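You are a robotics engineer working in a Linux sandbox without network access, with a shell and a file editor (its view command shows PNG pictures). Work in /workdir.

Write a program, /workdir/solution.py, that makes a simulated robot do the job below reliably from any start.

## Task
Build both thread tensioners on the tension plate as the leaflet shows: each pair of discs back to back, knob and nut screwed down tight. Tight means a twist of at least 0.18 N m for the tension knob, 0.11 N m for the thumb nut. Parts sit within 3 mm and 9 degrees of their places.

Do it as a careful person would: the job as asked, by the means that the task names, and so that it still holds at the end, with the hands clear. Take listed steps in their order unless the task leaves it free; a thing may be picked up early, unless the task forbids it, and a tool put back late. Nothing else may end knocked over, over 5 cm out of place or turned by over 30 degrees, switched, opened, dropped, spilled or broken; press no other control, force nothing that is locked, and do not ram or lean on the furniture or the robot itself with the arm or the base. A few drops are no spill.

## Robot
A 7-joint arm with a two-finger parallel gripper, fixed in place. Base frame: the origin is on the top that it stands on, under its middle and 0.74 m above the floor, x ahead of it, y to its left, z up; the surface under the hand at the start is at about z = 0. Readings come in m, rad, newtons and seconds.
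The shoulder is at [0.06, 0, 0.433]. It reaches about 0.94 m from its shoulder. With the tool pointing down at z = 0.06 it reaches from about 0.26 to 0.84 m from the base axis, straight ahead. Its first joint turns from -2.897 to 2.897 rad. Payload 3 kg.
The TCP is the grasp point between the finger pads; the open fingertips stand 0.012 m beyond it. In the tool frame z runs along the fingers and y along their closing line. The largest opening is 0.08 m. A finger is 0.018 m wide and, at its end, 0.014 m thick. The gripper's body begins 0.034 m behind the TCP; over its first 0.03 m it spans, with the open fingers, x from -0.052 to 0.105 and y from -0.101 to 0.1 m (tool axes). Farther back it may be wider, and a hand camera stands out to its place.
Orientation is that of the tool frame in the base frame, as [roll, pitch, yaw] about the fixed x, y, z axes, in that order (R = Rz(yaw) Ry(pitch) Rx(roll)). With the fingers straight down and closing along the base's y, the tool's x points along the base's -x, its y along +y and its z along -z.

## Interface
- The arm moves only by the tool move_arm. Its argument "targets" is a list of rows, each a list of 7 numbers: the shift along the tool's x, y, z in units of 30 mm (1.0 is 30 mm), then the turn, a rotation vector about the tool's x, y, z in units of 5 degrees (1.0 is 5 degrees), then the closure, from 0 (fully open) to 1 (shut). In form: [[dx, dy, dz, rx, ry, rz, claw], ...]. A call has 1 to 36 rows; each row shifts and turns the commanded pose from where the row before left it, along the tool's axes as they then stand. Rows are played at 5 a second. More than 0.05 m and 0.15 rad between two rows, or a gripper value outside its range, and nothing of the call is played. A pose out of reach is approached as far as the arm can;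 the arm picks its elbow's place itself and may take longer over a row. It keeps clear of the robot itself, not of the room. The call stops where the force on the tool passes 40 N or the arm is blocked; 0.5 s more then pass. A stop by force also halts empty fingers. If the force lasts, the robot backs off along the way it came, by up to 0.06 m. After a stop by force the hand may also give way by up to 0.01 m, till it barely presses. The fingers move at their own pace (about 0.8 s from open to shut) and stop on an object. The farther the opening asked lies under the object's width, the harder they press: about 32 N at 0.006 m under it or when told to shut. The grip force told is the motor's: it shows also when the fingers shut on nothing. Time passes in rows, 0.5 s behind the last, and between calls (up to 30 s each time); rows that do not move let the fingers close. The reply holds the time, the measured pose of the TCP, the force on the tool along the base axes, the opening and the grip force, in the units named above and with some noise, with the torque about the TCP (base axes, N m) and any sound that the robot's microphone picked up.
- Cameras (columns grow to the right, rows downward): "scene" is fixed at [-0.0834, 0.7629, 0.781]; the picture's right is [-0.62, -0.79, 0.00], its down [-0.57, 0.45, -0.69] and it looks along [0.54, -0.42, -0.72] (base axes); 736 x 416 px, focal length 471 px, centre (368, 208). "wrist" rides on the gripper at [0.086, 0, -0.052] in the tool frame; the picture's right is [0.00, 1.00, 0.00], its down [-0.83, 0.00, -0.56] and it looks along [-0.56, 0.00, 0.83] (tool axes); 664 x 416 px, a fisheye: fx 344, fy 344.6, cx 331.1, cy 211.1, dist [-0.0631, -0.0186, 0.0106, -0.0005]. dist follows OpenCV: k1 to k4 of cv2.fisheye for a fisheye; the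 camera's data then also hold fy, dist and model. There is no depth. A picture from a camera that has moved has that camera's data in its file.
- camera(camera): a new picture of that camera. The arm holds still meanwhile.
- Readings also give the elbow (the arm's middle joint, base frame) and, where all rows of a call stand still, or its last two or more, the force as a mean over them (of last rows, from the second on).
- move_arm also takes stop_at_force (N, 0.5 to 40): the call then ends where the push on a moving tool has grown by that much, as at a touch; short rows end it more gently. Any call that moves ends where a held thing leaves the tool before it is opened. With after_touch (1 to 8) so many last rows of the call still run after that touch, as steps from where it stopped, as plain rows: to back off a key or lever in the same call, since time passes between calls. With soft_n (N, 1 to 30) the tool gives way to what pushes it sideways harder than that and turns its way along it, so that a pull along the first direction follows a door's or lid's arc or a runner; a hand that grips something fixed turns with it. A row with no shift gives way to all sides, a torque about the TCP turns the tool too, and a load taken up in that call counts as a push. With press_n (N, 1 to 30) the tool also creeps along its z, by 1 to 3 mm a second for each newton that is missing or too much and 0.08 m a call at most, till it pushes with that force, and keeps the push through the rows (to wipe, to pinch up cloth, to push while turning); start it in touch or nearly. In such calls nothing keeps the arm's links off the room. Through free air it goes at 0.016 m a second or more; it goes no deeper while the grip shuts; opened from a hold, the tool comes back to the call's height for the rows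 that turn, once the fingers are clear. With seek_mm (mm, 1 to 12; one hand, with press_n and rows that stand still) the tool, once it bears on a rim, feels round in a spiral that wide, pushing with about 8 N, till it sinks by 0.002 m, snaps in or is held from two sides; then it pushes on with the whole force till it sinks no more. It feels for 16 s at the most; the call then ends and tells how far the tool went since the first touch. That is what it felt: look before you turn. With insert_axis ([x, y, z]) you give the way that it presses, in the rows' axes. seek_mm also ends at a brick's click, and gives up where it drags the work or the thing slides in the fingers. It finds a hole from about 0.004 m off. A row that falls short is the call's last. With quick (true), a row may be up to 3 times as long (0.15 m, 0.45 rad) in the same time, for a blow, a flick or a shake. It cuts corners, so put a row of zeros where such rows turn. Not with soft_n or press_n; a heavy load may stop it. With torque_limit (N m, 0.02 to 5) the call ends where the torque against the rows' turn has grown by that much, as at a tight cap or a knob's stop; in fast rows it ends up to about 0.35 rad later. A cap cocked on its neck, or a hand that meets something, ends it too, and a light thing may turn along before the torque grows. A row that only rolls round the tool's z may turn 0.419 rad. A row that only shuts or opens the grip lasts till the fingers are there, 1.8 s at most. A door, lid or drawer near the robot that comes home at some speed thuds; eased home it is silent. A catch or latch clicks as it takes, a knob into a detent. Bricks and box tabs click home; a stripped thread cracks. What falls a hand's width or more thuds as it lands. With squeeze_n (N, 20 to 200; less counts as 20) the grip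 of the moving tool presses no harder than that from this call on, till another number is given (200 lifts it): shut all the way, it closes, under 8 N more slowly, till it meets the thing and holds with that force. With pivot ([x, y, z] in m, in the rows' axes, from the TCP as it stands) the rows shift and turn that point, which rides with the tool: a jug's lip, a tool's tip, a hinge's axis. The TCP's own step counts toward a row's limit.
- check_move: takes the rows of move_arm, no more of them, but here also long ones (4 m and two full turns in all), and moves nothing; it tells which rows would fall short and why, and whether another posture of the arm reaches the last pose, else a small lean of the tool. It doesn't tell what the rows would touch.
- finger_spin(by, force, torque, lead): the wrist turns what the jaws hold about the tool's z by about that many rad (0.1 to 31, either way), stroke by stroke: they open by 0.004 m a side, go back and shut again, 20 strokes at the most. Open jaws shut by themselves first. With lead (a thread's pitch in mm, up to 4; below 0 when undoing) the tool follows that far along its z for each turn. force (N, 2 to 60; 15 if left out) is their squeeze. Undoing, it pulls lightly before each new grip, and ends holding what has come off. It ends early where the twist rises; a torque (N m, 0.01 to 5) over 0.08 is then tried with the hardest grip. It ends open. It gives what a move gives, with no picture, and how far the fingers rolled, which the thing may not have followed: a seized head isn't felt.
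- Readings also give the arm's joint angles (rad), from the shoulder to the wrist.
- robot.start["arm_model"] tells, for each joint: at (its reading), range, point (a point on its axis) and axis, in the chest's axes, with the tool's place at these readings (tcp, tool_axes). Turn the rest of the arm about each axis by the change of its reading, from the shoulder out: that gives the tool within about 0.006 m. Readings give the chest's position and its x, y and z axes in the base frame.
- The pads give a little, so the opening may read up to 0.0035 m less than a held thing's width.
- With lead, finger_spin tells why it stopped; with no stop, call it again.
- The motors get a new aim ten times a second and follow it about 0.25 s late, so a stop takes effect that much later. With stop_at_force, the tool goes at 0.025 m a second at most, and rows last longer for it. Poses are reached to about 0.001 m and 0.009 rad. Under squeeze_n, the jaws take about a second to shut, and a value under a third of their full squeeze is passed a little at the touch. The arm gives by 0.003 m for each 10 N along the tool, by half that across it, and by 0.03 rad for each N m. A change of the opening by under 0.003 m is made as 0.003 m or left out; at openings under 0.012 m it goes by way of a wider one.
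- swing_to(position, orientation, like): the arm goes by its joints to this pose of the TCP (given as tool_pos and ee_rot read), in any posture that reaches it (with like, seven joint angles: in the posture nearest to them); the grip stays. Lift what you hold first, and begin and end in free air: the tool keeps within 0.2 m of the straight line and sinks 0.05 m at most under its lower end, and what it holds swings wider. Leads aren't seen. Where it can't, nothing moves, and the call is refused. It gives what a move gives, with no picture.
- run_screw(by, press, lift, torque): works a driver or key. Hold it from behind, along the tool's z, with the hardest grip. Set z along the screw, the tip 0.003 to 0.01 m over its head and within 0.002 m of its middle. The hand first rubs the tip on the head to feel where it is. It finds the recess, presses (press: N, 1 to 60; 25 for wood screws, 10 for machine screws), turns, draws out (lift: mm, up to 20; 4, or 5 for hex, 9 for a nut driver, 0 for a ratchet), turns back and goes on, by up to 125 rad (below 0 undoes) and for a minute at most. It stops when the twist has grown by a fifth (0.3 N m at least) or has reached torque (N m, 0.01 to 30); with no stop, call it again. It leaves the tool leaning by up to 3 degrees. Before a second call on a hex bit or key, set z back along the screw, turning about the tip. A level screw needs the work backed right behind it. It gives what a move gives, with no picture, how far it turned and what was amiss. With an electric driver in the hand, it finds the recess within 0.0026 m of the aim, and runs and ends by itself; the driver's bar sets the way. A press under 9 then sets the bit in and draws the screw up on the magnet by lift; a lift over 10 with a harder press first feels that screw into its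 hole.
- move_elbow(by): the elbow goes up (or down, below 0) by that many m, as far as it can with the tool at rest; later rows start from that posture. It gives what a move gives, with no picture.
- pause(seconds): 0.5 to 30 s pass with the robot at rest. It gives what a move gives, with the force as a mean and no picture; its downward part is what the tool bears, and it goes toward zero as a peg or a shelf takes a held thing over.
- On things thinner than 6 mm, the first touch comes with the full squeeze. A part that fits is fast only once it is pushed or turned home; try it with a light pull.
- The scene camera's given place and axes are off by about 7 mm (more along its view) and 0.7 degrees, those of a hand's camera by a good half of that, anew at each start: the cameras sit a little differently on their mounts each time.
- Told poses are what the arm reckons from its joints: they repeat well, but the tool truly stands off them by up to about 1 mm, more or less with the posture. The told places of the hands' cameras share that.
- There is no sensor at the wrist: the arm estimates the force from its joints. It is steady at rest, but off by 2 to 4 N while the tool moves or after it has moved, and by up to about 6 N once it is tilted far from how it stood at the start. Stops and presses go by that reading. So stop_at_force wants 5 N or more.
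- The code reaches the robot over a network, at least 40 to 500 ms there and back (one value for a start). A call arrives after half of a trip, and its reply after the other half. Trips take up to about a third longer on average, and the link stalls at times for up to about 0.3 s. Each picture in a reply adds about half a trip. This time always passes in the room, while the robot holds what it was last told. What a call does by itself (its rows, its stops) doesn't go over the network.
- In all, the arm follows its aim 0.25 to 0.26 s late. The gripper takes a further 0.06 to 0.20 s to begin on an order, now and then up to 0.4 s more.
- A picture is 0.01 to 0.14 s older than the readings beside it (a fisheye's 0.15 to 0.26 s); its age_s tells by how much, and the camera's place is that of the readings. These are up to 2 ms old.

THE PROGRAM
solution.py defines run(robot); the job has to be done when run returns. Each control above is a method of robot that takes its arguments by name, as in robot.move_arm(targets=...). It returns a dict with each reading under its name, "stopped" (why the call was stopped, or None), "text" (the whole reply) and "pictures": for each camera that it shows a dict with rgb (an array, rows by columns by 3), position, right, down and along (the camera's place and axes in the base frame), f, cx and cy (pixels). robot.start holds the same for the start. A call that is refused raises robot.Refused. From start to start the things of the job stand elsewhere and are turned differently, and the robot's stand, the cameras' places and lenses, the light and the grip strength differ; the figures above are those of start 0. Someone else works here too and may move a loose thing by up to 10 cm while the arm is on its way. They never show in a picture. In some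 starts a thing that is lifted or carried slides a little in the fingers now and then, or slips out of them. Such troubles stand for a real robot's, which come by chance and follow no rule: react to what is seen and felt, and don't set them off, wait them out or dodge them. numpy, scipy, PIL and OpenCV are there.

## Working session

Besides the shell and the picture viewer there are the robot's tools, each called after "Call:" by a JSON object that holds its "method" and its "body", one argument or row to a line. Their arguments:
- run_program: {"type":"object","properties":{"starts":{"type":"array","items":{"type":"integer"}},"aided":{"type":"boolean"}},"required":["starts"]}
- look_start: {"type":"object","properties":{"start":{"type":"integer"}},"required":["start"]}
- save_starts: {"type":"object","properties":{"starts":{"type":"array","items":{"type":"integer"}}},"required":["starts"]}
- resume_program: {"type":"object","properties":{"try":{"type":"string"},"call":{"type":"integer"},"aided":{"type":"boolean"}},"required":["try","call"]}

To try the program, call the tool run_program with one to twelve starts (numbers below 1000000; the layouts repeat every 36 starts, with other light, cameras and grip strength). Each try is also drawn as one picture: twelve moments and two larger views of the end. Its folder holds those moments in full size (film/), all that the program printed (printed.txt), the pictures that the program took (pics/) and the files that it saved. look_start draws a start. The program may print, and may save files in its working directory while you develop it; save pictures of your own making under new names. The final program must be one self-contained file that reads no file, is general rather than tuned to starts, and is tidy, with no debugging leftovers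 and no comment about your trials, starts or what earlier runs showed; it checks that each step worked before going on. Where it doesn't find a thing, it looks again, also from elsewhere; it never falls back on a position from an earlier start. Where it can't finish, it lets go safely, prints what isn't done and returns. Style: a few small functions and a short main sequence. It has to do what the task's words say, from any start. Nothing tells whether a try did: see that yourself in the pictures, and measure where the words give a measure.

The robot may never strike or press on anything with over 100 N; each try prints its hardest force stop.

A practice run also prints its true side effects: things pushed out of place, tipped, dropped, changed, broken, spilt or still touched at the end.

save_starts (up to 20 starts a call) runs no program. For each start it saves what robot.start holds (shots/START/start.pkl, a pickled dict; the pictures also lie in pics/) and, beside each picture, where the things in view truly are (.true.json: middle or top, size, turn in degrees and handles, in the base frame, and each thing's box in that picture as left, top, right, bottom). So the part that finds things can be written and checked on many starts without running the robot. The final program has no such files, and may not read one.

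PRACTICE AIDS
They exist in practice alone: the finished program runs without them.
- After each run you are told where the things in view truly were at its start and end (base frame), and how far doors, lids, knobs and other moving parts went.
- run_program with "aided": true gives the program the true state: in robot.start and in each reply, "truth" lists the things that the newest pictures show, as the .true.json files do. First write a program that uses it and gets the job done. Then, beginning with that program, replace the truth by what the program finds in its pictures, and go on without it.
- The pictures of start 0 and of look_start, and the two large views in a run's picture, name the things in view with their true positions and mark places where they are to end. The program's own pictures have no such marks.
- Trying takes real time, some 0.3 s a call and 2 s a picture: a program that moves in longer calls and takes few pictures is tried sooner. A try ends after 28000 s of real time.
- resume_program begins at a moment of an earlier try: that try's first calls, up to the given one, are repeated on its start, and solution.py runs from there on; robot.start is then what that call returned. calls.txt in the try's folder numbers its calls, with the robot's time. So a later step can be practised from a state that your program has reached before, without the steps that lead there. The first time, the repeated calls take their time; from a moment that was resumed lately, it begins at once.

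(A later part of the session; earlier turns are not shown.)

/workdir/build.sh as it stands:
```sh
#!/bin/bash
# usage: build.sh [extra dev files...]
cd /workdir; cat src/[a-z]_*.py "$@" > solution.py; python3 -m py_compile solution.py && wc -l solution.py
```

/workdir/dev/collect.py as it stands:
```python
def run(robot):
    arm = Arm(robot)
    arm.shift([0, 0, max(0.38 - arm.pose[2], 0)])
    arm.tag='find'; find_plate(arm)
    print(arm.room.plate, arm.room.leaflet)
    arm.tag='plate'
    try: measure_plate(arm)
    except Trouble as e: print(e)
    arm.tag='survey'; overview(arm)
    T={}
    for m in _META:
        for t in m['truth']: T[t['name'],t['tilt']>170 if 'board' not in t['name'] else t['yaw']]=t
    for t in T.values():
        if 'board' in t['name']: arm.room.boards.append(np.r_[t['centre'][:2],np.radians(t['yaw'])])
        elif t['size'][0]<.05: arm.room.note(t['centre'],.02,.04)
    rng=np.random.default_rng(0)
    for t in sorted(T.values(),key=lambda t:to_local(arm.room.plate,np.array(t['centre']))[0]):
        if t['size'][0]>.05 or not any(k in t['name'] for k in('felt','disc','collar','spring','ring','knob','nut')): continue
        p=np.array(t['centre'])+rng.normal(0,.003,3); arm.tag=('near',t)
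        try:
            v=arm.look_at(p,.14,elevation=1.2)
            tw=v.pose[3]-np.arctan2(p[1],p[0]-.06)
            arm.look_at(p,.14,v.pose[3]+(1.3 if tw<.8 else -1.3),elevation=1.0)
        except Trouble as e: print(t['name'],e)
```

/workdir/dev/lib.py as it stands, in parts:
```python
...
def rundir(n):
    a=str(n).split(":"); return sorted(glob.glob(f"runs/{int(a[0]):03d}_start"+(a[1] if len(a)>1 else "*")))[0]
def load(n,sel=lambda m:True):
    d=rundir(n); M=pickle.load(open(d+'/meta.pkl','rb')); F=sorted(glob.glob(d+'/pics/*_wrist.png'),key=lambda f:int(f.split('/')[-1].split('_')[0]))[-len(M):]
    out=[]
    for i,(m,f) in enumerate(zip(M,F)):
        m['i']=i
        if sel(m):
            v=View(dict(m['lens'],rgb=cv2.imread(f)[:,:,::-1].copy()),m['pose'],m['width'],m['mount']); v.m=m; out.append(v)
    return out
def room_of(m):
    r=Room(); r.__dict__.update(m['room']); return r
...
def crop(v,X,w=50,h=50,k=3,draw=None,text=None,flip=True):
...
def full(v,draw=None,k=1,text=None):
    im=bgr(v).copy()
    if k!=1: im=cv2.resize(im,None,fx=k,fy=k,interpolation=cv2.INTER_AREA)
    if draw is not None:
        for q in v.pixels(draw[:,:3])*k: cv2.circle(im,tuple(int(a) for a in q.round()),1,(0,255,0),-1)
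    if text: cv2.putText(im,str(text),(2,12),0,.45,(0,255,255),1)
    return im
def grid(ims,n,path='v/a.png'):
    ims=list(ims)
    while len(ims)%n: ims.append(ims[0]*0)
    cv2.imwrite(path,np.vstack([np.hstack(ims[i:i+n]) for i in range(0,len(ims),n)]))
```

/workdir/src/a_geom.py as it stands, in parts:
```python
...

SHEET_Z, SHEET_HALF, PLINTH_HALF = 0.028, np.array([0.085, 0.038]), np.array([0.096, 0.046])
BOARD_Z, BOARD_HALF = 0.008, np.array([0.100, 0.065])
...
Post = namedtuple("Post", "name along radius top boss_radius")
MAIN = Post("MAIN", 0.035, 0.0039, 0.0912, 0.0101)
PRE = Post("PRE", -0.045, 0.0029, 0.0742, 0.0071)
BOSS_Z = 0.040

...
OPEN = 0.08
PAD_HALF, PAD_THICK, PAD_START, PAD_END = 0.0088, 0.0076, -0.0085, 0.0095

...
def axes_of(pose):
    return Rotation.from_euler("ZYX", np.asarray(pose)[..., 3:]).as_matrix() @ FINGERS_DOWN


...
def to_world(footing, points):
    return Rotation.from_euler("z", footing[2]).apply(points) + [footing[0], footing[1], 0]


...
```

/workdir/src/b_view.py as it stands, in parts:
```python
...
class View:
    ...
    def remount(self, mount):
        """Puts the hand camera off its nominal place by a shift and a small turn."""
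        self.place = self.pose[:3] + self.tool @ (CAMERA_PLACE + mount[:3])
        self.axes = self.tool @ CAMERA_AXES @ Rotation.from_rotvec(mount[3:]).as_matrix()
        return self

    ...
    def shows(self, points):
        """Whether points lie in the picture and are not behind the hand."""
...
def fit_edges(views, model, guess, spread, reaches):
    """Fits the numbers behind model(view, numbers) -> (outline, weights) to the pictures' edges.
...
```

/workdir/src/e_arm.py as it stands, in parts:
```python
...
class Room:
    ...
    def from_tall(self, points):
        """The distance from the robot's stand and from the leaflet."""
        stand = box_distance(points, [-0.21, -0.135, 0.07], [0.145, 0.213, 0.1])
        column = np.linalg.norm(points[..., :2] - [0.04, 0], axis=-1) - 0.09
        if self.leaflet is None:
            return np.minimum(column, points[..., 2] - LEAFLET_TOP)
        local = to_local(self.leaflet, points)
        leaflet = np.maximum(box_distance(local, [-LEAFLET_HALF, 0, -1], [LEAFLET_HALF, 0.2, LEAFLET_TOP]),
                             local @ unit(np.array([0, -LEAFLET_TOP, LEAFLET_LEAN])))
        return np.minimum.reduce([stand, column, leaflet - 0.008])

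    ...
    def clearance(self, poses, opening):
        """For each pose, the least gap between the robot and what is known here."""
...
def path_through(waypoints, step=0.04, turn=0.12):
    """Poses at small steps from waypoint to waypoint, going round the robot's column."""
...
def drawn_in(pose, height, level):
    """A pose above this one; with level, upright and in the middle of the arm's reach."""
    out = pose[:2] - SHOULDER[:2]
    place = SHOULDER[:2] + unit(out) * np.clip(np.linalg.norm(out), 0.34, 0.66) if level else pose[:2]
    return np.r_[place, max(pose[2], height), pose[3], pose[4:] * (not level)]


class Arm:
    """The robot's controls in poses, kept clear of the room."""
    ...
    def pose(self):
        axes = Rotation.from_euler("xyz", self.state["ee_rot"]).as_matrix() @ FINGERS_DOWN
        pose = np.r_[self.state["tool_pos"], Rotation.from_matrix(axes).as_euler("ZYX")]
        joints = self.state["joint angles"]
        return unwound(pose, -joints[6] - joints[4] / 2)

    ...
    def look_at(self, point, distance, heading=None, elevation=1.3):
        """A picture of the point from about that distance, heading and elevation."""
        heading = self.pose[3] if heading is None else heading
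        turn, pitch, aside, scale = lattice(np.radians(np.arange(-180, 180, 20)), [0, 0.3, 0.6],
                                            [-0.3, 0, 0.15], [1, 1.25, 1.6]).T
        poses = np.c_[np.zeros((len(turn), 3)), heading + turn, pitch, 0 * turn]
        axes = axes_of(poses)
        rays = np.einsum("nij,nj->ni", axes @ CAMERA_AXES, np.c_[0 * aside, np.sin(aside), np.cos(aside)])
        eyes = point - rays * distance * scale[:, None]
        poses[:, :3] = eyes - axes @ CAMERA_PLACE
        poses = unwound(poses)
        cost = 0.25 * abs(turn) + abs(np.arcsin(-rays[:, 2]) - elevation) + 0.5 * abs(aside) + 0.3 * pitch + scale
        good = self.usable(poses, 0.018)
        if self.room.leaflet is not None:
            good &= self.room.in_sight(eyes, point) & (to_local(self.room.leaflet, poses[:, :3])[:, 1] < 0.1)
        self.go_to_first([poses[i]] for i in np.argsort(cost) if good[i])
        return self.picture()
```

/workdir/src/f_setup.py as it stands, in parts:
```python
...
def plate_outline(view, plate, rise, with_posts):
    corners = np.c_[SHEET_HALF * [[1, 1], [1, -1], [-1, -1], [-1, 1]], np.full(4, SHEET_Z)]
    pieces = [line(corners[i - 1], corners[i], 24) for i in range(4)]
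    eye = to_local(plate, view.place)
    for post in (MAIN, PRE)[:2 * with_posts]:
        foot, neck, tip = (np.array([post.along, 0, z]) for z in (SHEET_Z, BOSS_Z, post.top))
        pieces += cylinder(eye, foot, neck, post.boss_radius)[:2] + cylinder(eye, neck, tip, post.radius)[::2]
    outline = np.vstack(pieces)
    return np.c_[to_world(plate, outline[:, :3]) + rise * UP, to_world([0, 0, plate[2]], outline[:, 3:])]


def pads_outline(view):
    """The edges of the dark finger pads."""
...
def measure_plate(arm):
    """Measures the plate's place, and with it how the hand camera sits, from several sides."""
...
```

View /workdir/v/a.png

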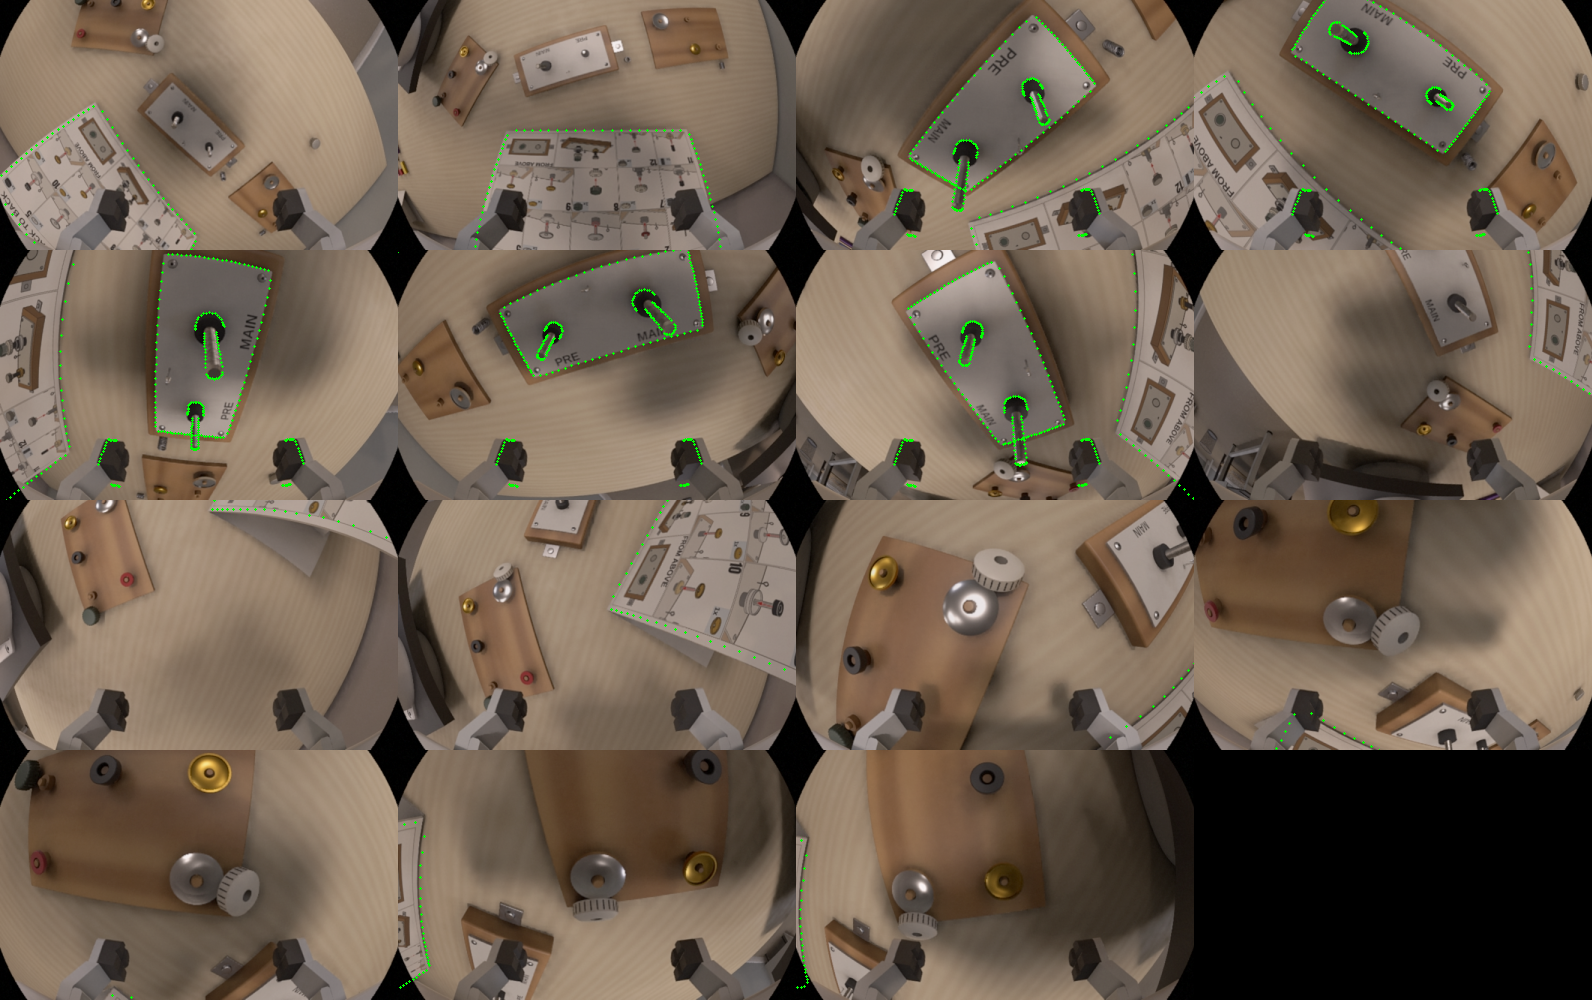

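```bash
cd /workdir && cat > dev/t6.py <<'E'
from lib import *
class R:
    def __init__(s,m):
        s.start={'tool_pos':m['pose'][:3],'ee_rot':Rotation.from_matrix(axes_of(m['pose'])).as_euler('xyz'),'joint angles':m['q'],'width':.08}
    def check_move(s,**k): print('check');return {}
    def move_arm(s,**k): raise SystemExit
M=pickle.load(open(rundir('13:22')+'/meta.pkl','rb'))
for m in M[6:12]: print(m['pose'],m['q'])
m=M[9]; arm=Arm(R(m)); arm.room=room=room_of(m)
print(arm.pose,room.clearance(arm.pose[None],.08))
def g(plans,rest=2):
    p=next(iter(plans))[0]; s=arm.pose; print(p,room.clearance(p[None],.08))
    path=path_through([s,drawn_in(s,.34,0),drawn_in(s,.34,1),drawn_in(p,.34,1),drawn_in(p,.34,0),p]); print(np.c_[path,room.clearance(path,.08)])
arm.go_to_first=g; arm.picture=lambda:0
arm.look_at(to_world(room.plate,[-.12,-.12,0]),.32)
E
python3 dev/t6.py
```

```text
[ 0.5097  0.104   0.1204  3.4766  0.001  -0.0006] [-0.155, 0.469, 0.29, 2.457, -0.522, 0.264, -2.864]
[ 0.4201  0.1303  0.2129  3.4746  0.002  -0.0046] [-0.34, -0.005, 0.691, 2.784, 0.024, 0.361, -3.147]
[ 0.3597 -0.2306  0.2327 -2.1136  0.297   0.0016] [-0.866, -0.056, 0.155, 2.735, 0.565, 0.586, 0.909]
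[ 0.4024 -0.1595  0.2137 -2.1086  0.599   0.0016] [-0.791, 0.045, 0.192, 2.691, 0.998, 0.723, 0.637]
[ 0.3538 -0.0507  0.0562 -1.4116  0.606   0.0006] [-0.682, 0.567, 0.314, 2.63, 0.878, 0.45, 0.141]
[ 0.3475  0.0305  0.0782 -0.1136 -0.005  -0.0016] [0.007, 0.478, 0.171, 2.915, 0.316, -0.262, -0.033]
[ 0.4024 -0.1595  0.2137 -2.1086  0.599   0.0016] [0.0229]
[0.5163 0.292  0.2308 4.1746 0.3    0.    ] [0.123]
[[ 0.4024 -0.1595  0.2137 -2.1086  0.599   0.0016  0.0229]
 [ 0.4024 -0.1595  0.2453 -2.1086  0.599   0.0016  0.0252]
 [ 0.4024 -0.1595  0.2769 -2.1086  0.599   0.0016  0.0085]
 [ 0.4024 -0.1595  0.3084 -2.1086  0.599   0.0016 -0.0067]
 [ 0.4024 -0.1595  0.34   -2.1086  0.599   0.0016 -0.0201]
 [ 0.4024 -0.1595  0.34   -2.1086  0.4792  0.0013 -0.0275]
 [ 0.4024 -0.1595  0.34   -2.1086  0.3594  0.001  -0.0325]
 [ 0.4024 -0.1595  0.34   -2.1086  0.2396  0.0006 -0.0353]
 [ 0.4024 -0.1595  0.34   -2.1086  0.1198  0.0003 -0.0358]
 [ 0.4024 -0.1595  0.34   -2.1086  0.      0.     -0.0341]
 [ 0.4082 -0.1542  0.34   -1.99    0.      0.     -0.0307]
 [ 0.4139 -0.1488  0.34   -1.8715  0.      0.     -0.0273]
 [ 0.4195 -0.1432  0.34   -1.7529  0.      0.     -0.024 ]
 [ 0.4251 -0.1375  0.34   -1.6344  0.      0.     -0.0207]
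 [ 0.4305 -0.1315  0.34   -1.5158  0.      0.     -0.0174]
 [ 0.4359 -0.1255  0.34   -1.3973  0.      0.     -0.0141]
 [ 0.4412 -0.1192  0.34   -1.2787  0.      0.     -0.0108]
 [ 0.4463 -0.1129  0.34   -1.1602  0.      0.     -0.0076]
 [ 0.4514 -0.1063  0.34   -1.0416  0.      0.     -0.0044]
 [ 0.4563 -0.0996  0.34   -0.9231  0.      0.     -0.0011]
 [ 0.4612 -0.0928  0.34   -0.8045  0.      0.      0.0021]
 [ 0.4659 -0.0858  0.34   -0.686   0.      0.      0.0052]
 [ 0.4705 -0.0787  0.34   -0.5674  0.      0.      0.0084]
 [ 0.4749 -0.0714  0.34   -0.4489  0.      0.      0.0116]
 [ 0.4793 -0.064   0.34   -0.3303  0.      0.      0.0147]
 [ 0.4835 -0.0564  0.34   -0.2118  0.      0.      0.0178]
 [ 0.4876 -0.0488  0.34   -0.0932  0.      0.      0.021 ]
 [ 0.4915 -0.0409  0.34    0.0253  0.      0.      0.0241]
 [ 0.4953 -0.033   0.34    0.1439  0.      0.      0.0271]
 [ 0.4989 -0.0249  0.34    0.2624  0.      0.      0.0302]
 [ 0.5024 -0.0167  0.34    0.381   0.      0.      0.0333]
 [ 0.5057 -0.0083  0.34    0.4995  0.      0.      0.0363]
 [ 0.5089  0.0001  0.34    0.6181  0.      0.      0.0393]
 [ 0.5119  0.0087  0.34    0.7366  0.      0.      0.0423]
 [ 0.5147  0.0174  0.34    0.8552  0.      0.      0.0453]
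 [ 0.5174  0.0262  0.34    0.9737  0.      0.      0.0483]
 [ 0.5199  0.0351  0.34    1.0923  0.      0.      0.0513]
 [ 0.5223  0.0441  0.34    1.2108  0.      0.      0.0542]
 [ 0.5244  0.0532  0.34    1.3294  0.      0.      0.0572]
 [ 0.5264  0.0624  0.34    1.4479  0.      0.      0.0601]
 [ 0.5282  0.0717  0.34    1.5665  0.      0.      0.063 ]
 [ 0.5298  0.0811  0.34    1.685   0.      0.      0.0659]
 [ 0.5312  0.0906  0.34    1.8036  0.      0.      0.0688]
 [ 0.5324  0.1001  0.34    1.9221  0.      0.      0.0716]
 [ 0.5335  0.1098  0.34    2.0407  0.      0.      0.0745]
 [ 0.5343  0.1195  0.34    2.1592  0.      0.      0.0774]
 [ 0.5349  0.1293  0.34    2.2778  0.      0.      0.0802]
 [ 0.5354  0.1391  0.34    2.3963  0.      0.      0.083 ]
 [ 0.5356  0.149   0.34    2.5149  0.      0.      0.0858]
 [ 0.5356  0.159   0.34    2.6334  0.      0.      0.0886]
 [ 0.5354  0.169   0.34    2.752   0.      0.      0.0914]
 [ 0.535   0.1791  0.34    2.8705  0.      0.      0.0942]
 [ 0.5344  0.1892  0.34    2.9891  0.      0.      0.0969]
 [ 0.5336  0.1994  0.34    3.1076  0.      0.      0.0997]
 [ 0.5326  0.2096  0.34    3.2262  0.      0.      0.1024]
 [ 0.5313  0.2198  0.34    3.3447  0.      0.      0.1051]
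 [ 0.5298  0.2301  0.34    3.4633  0.      0.      0.1079]
 [ 0.5281  0.2404  0.34    3.5818  0.      0.      0.1106]
 [ 0.5262  0.2507  0.34    3.7004  0.      0.      0.1132]
 [ 0.5241  0.261   0.34    3.8189  0.      0.      0.1159]
 [ 0.5217  0.2713  0.34    3.9375  0.      0.      0.1186]
 [ 0.5191  0.2816  0.34    4.056   0.      0.      0.1213]
 [ 0.5163  0.292   0.34    4.1746  0.      0.      0.1239]
 [ 0.5163  0.292   0.34    4.1746  0.1     0.      0.1094]
 [ 0.5163  0.292   0.34    4.1746  0.2     0.      0.0964]
 [ 0.5163  0.292   0.34    4.1746  0.3     0.      0.0852]
 [ 0.5163  0.292   0.3036  4.1746  0.3     0.      0.0969]
 [ 0.5163  0.292   0.2672  4.1746  0.3     0.      0.1096]
 [ 0.5163  0.292   0.2308  4.1746  0.3     0.      0.123 ]]
```

```bash
cd /workdir && python3 - <<'E'
p='/workdir/src/e_arm.py'; s=open(p).read()
s=s.replace("column = np.linalg.norm(points[..., :2] - [0.04, 0], axis=-1) - 0.09","column = np.maximum(np.linalg.norm(points[..., :2] - [0.04, 0], axis=-1) - 0.09, points[..., 2] - 0.3)")
s=s.replace("""        cost = 0.25 * abs(turn) + abs(np.arcsin(-rays[:, 2]) - elevation) + 0.5 * abs(aside) + 0.3 * pitch + scale
""","""        cost = 0.3 * abs(turn) + 0.05 * abs(poses[:, 3] - self.pose[3]) + 0.3 * pitch + scale
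        cost += abs(np.arcsin(-rays[:, 2]) - elevation) + 0.5 * abs(aside)
""")
open(p,'w').write(s)
E
cat > dev/t7.py <<'E'
from lib import *
import lib
G=lib.__dict__
for r in ['12','13:1','13:4','13:8','13:21','13:22','13:33']:
    V=load(r,lambda m:m['tag']=='plate'); m=load(r,lambda m:m['i']==9)[0].m; room=room_of(m)
    def model(view,x):
        view.remount(x[:6])
        G['SHEET_HALF']=x[10:12]; G['BOSS_Z']=x[12]
        G['MAIN']=Post('M',x[13],x[14],x[15],x[16]); G['PRE']=Post('P',x[17],x[18],x[19],x[20])
        o=plate_outline(view,x[6:9],x[9],True); return o,view.shows(o[:,:3])
    x=np.r_[m['mount'],room.plate,0,.085,.038,.04,.035,.0039,.0912,.0101,-.045,.0029,.0742,.0071]
    sp=np.array([0.004] * 3 + [0.007] * 3 + [0.01, 0.01, 0.05, 0.003]+[.001]*11)
    x,sh=fit_edges(V,model,x,sp,(4,3,2,2))
    print(r,(x*1e3).round(1),round(sh,2))
    def model2(view,y):
        view.remount(x[:6]); G['PAD_HALF'],G['PAD_THICK'],G['PAD_START'],G['PAD_END']=y[:4]
        o=pads_outline(view); o[:,:3]+=view.tool@[y[4],y[5],0]; return o,np.ones(len(o))
    y,sh=fit_edges(V,model2,[.0088,.0076,-.0085,.0095,0,0],np.full(6,.002),(6,4,3,2,2))
    print('     pads',(y*1e3).round(2),round(sh,2))
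grid([crop(v,v.pose[:3]+v.tool[:,1]*s*.043,45,50,4,model2(v,y)[0]) for v in V[:2] for s in(-1,1)],4)
E
python3 dev/t7.py
```

```text
12 [   1.4   -3.5    4.4    0.7    6.5   -5.   424.6  314.9 3148.1   -0.6   84.5   37.8   40.    34.8    3.8   90.1   10.2  -45.     2.9   70.7    7.3] 0.9
     pads [ 9.1   8.71 -8.32  9.42  0.49  0.25] 0.63
13:1 [  -2.8    5.5    5.1   -1.5    4.6   -7.3  324.6 -285.3 3141.9   -0.5   84.3   37.6   40.    34.7    3.8   89.9   10.3  -44.8    2.9   72.5    7.2] 0.92
     pads [ 8.85  8.35 -6.67  9.48  0.88  0.43] 0.78
13:4 [   0.5    0.4    0.8    7.6    0.5    2.5  475.7  165.2 3138.6    0.8   84.6   37.8   40.    34.9    4.    89.8   10.3  -45.     2.8   73.1    7.3] 0.9
     pads [ 9.23  9.15 -9.89  9.05 -0.18 -0.18] 0.73
13:8 [  -1.5    1.2   -6.2    1.7    8.2    2.4   99.  -503.  2358.7   -0.4   84.6   37.7   40.    34.9    3.9   90.2   10.3  -44.8    3.    73.1    7.3] 0.87
     pads [ 9.55  8.53 -9.97  9.32 -0.1   0.21] 0.77
13:21 [  -0.9    1.7   -1.5   -1.5   -1.9   -1.3  425.   314.8 3143.6    0.    84.5   37.7   40.    34.8    3.8   90.1   10.3  -44.9    2.8   73.     7.3] 0.9
     pads [ 8.93  8.97 -8.71  8.93 -0.07  0.13] 0.72
13:22 [   0.1   -0.7    4.4    3.3   -3.8   -0.4  502.3   99.4 3929.5   -1.5   84.7   37.8   40.    34.9    3.9   90.1   10.2  -45.     2.9   73.     7.2] 0.9
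     pads [ 9.62  8.2  -8.55  9.87  0.71  0.15] 0.72
13:33 [  -2.5   -4.1   -2.9   -0.     3.    -0.4  325.   314.7 3143.4   -0.    84.9   38.    40.    34.9    3.7   90.5   10.2  -45.3    2.5   73.5    7.2] 0.87
     pads [ 8.36  9.41 -6.49  8.75  0.26 -0.2 ] 0.99
```

View /workdir/v/a.png

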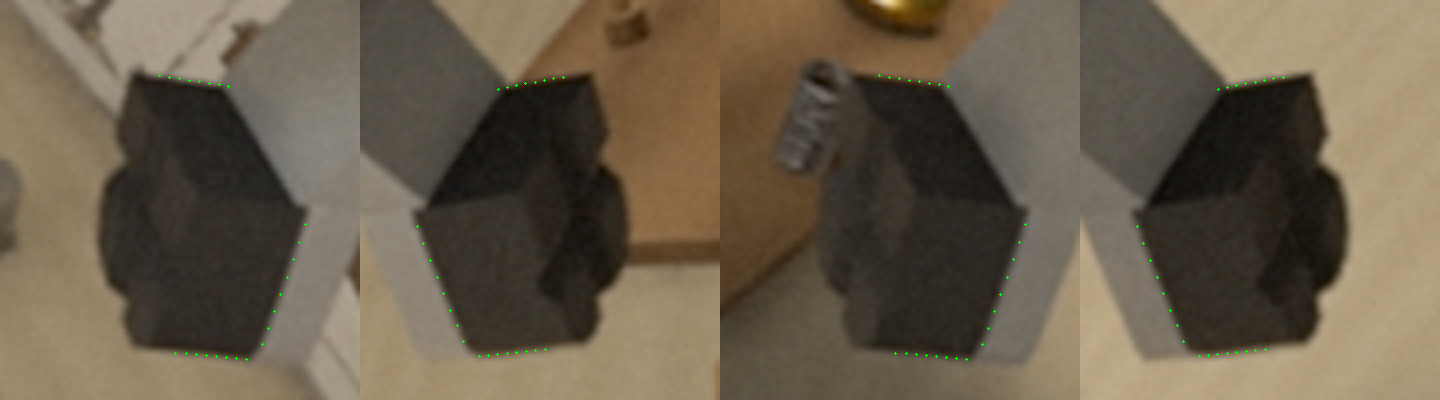

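```bash
cd /workdir && sed -i 's/\[.0088,.0076,-.0085,.0095,0,0\],np.full(6,.002),(6,4,3,2,2)/[.0085,.0093,-.0066,.0088,0,0],np.r_[1e-6,.002,.002,.002,1e-6,.002],(5,4,3,2,2)/' dev/t7.py && python3 dev/t7.py | grep pads
```

```text
     pads [ 8.5   9.39 -5.02 10.47  0.    0.29] 0.94
     pads [ 8.5   9.15 -4.83 10.41  0.    0.34] 0.96
     pads [ 8.5   9.5  -5.96  9.46  0.   -0.2 ] 0.98
     pads [ 8.5   9.14 -4.87 10.16  0.    0.19] 1.0
     pads [ 8.5   9.21 -5.96  9.22  0.    0.12] 0.99
     pads [ 8.5   9.37 -5.87 11.25  0.    0.17] 0.74
     pads [ 8.5   9.49 -6.27  8.84  0.   -0.2 ] 1.0
```

```bash
cd /workdir && python3 - <<'E'
p='/workdir/src/a_geom.py'; s=open(p).read()
s=s.replace("0.0088, 0.0076, -0.0085, 0.0095","0.0085, 0.0093, -0.0057, 0.0096").replace("np.array([0.085, 0.038])","np.array([0.0847, 0.0378])")
s=s.replace("0.0912, 0.0101","0.0912, 0.0102").replace("0.0742, 0.0071","0.0742, 0.0072").replace("BOSS_Z = 0.040","BOSS_Z, CHAMFER = 0.040, 0.0011")
open(p,'w').write(s)
p='/workdir/src/f_setup.py'; s=open(p).read()
s=s.replace("(SHEET_Z, BOSS_Z, post.top)","(SHEET_Z, BOSS_Z, post.top - CHAMFER)")
open(p,'w').write(s)
E
cat > dev/t8.py <<'E'
from lib import *
class A: pass
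for r in sys.argv[1:]:
    V=load(r,lambda m:m['tag']=='plate'); a=A(); a.room=room_of(V[0].m); a.mount=np.zeros(6); it=iter(V); a.look_at=lambda *x:next(it)
    t=time.time(); measure_plate(a); 
    out=[]
    for v in V:
        def model(view,x): o=plate_outline(view,a.room.plate+[x[0],x[1],0],a.room.rise+x[2],True); return o,view.shows(o[:,:3])
        out.append(fit_edges([v.remount(a.mount)],model,np.zeros(3),np.full(3,.002),(3,2,2))[0]*1e3)
    print('   ',np.array(out).round(1).tolist(),round(time.time()-t,1))
E
python3 dev/t8.py 12 13:1 13:4 13:8 13:21 13:22 13:33; ./build.sh dev/collect.py dev/hook.py
```

```text
plate [ 0.0012 -0.0035  0.0035  0.0034  0.0061 -0.001   0.4247  0.3149  3.1442 -0.0003] 0.9059329850850699
    [[-0.0, -0.0, -0.0], [0.1, 0.0, -0.1], [0.1, 0.1, -0.2], [-0.1, -0.2, -0.0], [0.0, 0.1, 0.3]] 1.2
plate [-0.0026  0.0052  0.004  -0.0004  0.006  -0.005   0.3247 -0.2853  3.1405 -0.0001] 0.9242907597212655
    [[-0.0, 0.0, 0.2], [0.1, 0.0, 0.1], [-0.1, -0.0, 0.0], [0.1, 0.1, -0.1], [-0.0, 0.2, -0.3]] 1.3
plate [0.0003 0.0004 0.001  0.009  0.0003 0.0005 0.4757 0.1653 3.14   0.0004] 0.9205827345631638
    [[-0.0, 0.2, -0.0], [-0.2, -0.1, -0.2], [0.1, 0.0, 0.3], [0.0, 0.1, -0.2], [-0.3, -0.1, -0.4]] 1.2
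plate [-0.0012  0.001  -0.007   0.0014  0.0091  0.0035  0.099  -0.5029  2.3582  0.0002] 0.886891840319368
    [[0.3, 0.0, -0.0], [-0.0, -0.0, -0.1], [-0.2, 0.1, 0.3], [0.1, -0.0, -0.1], [-0.5, 0.9, -0.6]] 1.4
plate [-0.0006  0.0017 -0.0012 -0.0025 -0.0021  0.0003  0.425   0.3148  3.142  -0.0004] 0.9108415726130675
    [[0.0, 0.1, 0.1], [-0.1, -0.1, -0.2], [0.0, 0.2, -0.0], [-0.1, -0.0, -0.4], [-0.0, 0.0, 0.1]] 1.2
plate [-0.0001 -0.0004  0.0027  0.0052 -0.0058  0.0027  0.5024  0.0994  3.9254 -0.0001] 0.8933061155280939
    [[-0.0, 0.4, 0.1], [0.3, -0.0, -0.2], [-0.0, -0.2, 0.2], [-0.1, -0.1, 0.0], [-0.5, -0.1, -0.2]] 1.3
plate [-0.0026 -0.0037 -0.0021 -0.0008  0.0009 -0.0002  0.3251  0.3148  3.1426 -0.0003] 0.8994353785703812
    [[-0.0, 0.1, 0.1], [0.1, -0.0, -0.2], [0.1, -0.1, 0.0], [-0.3, 0.1, -0.4], [-0.1, -0.1, 0.0]] 1.3
677 solution.py
```

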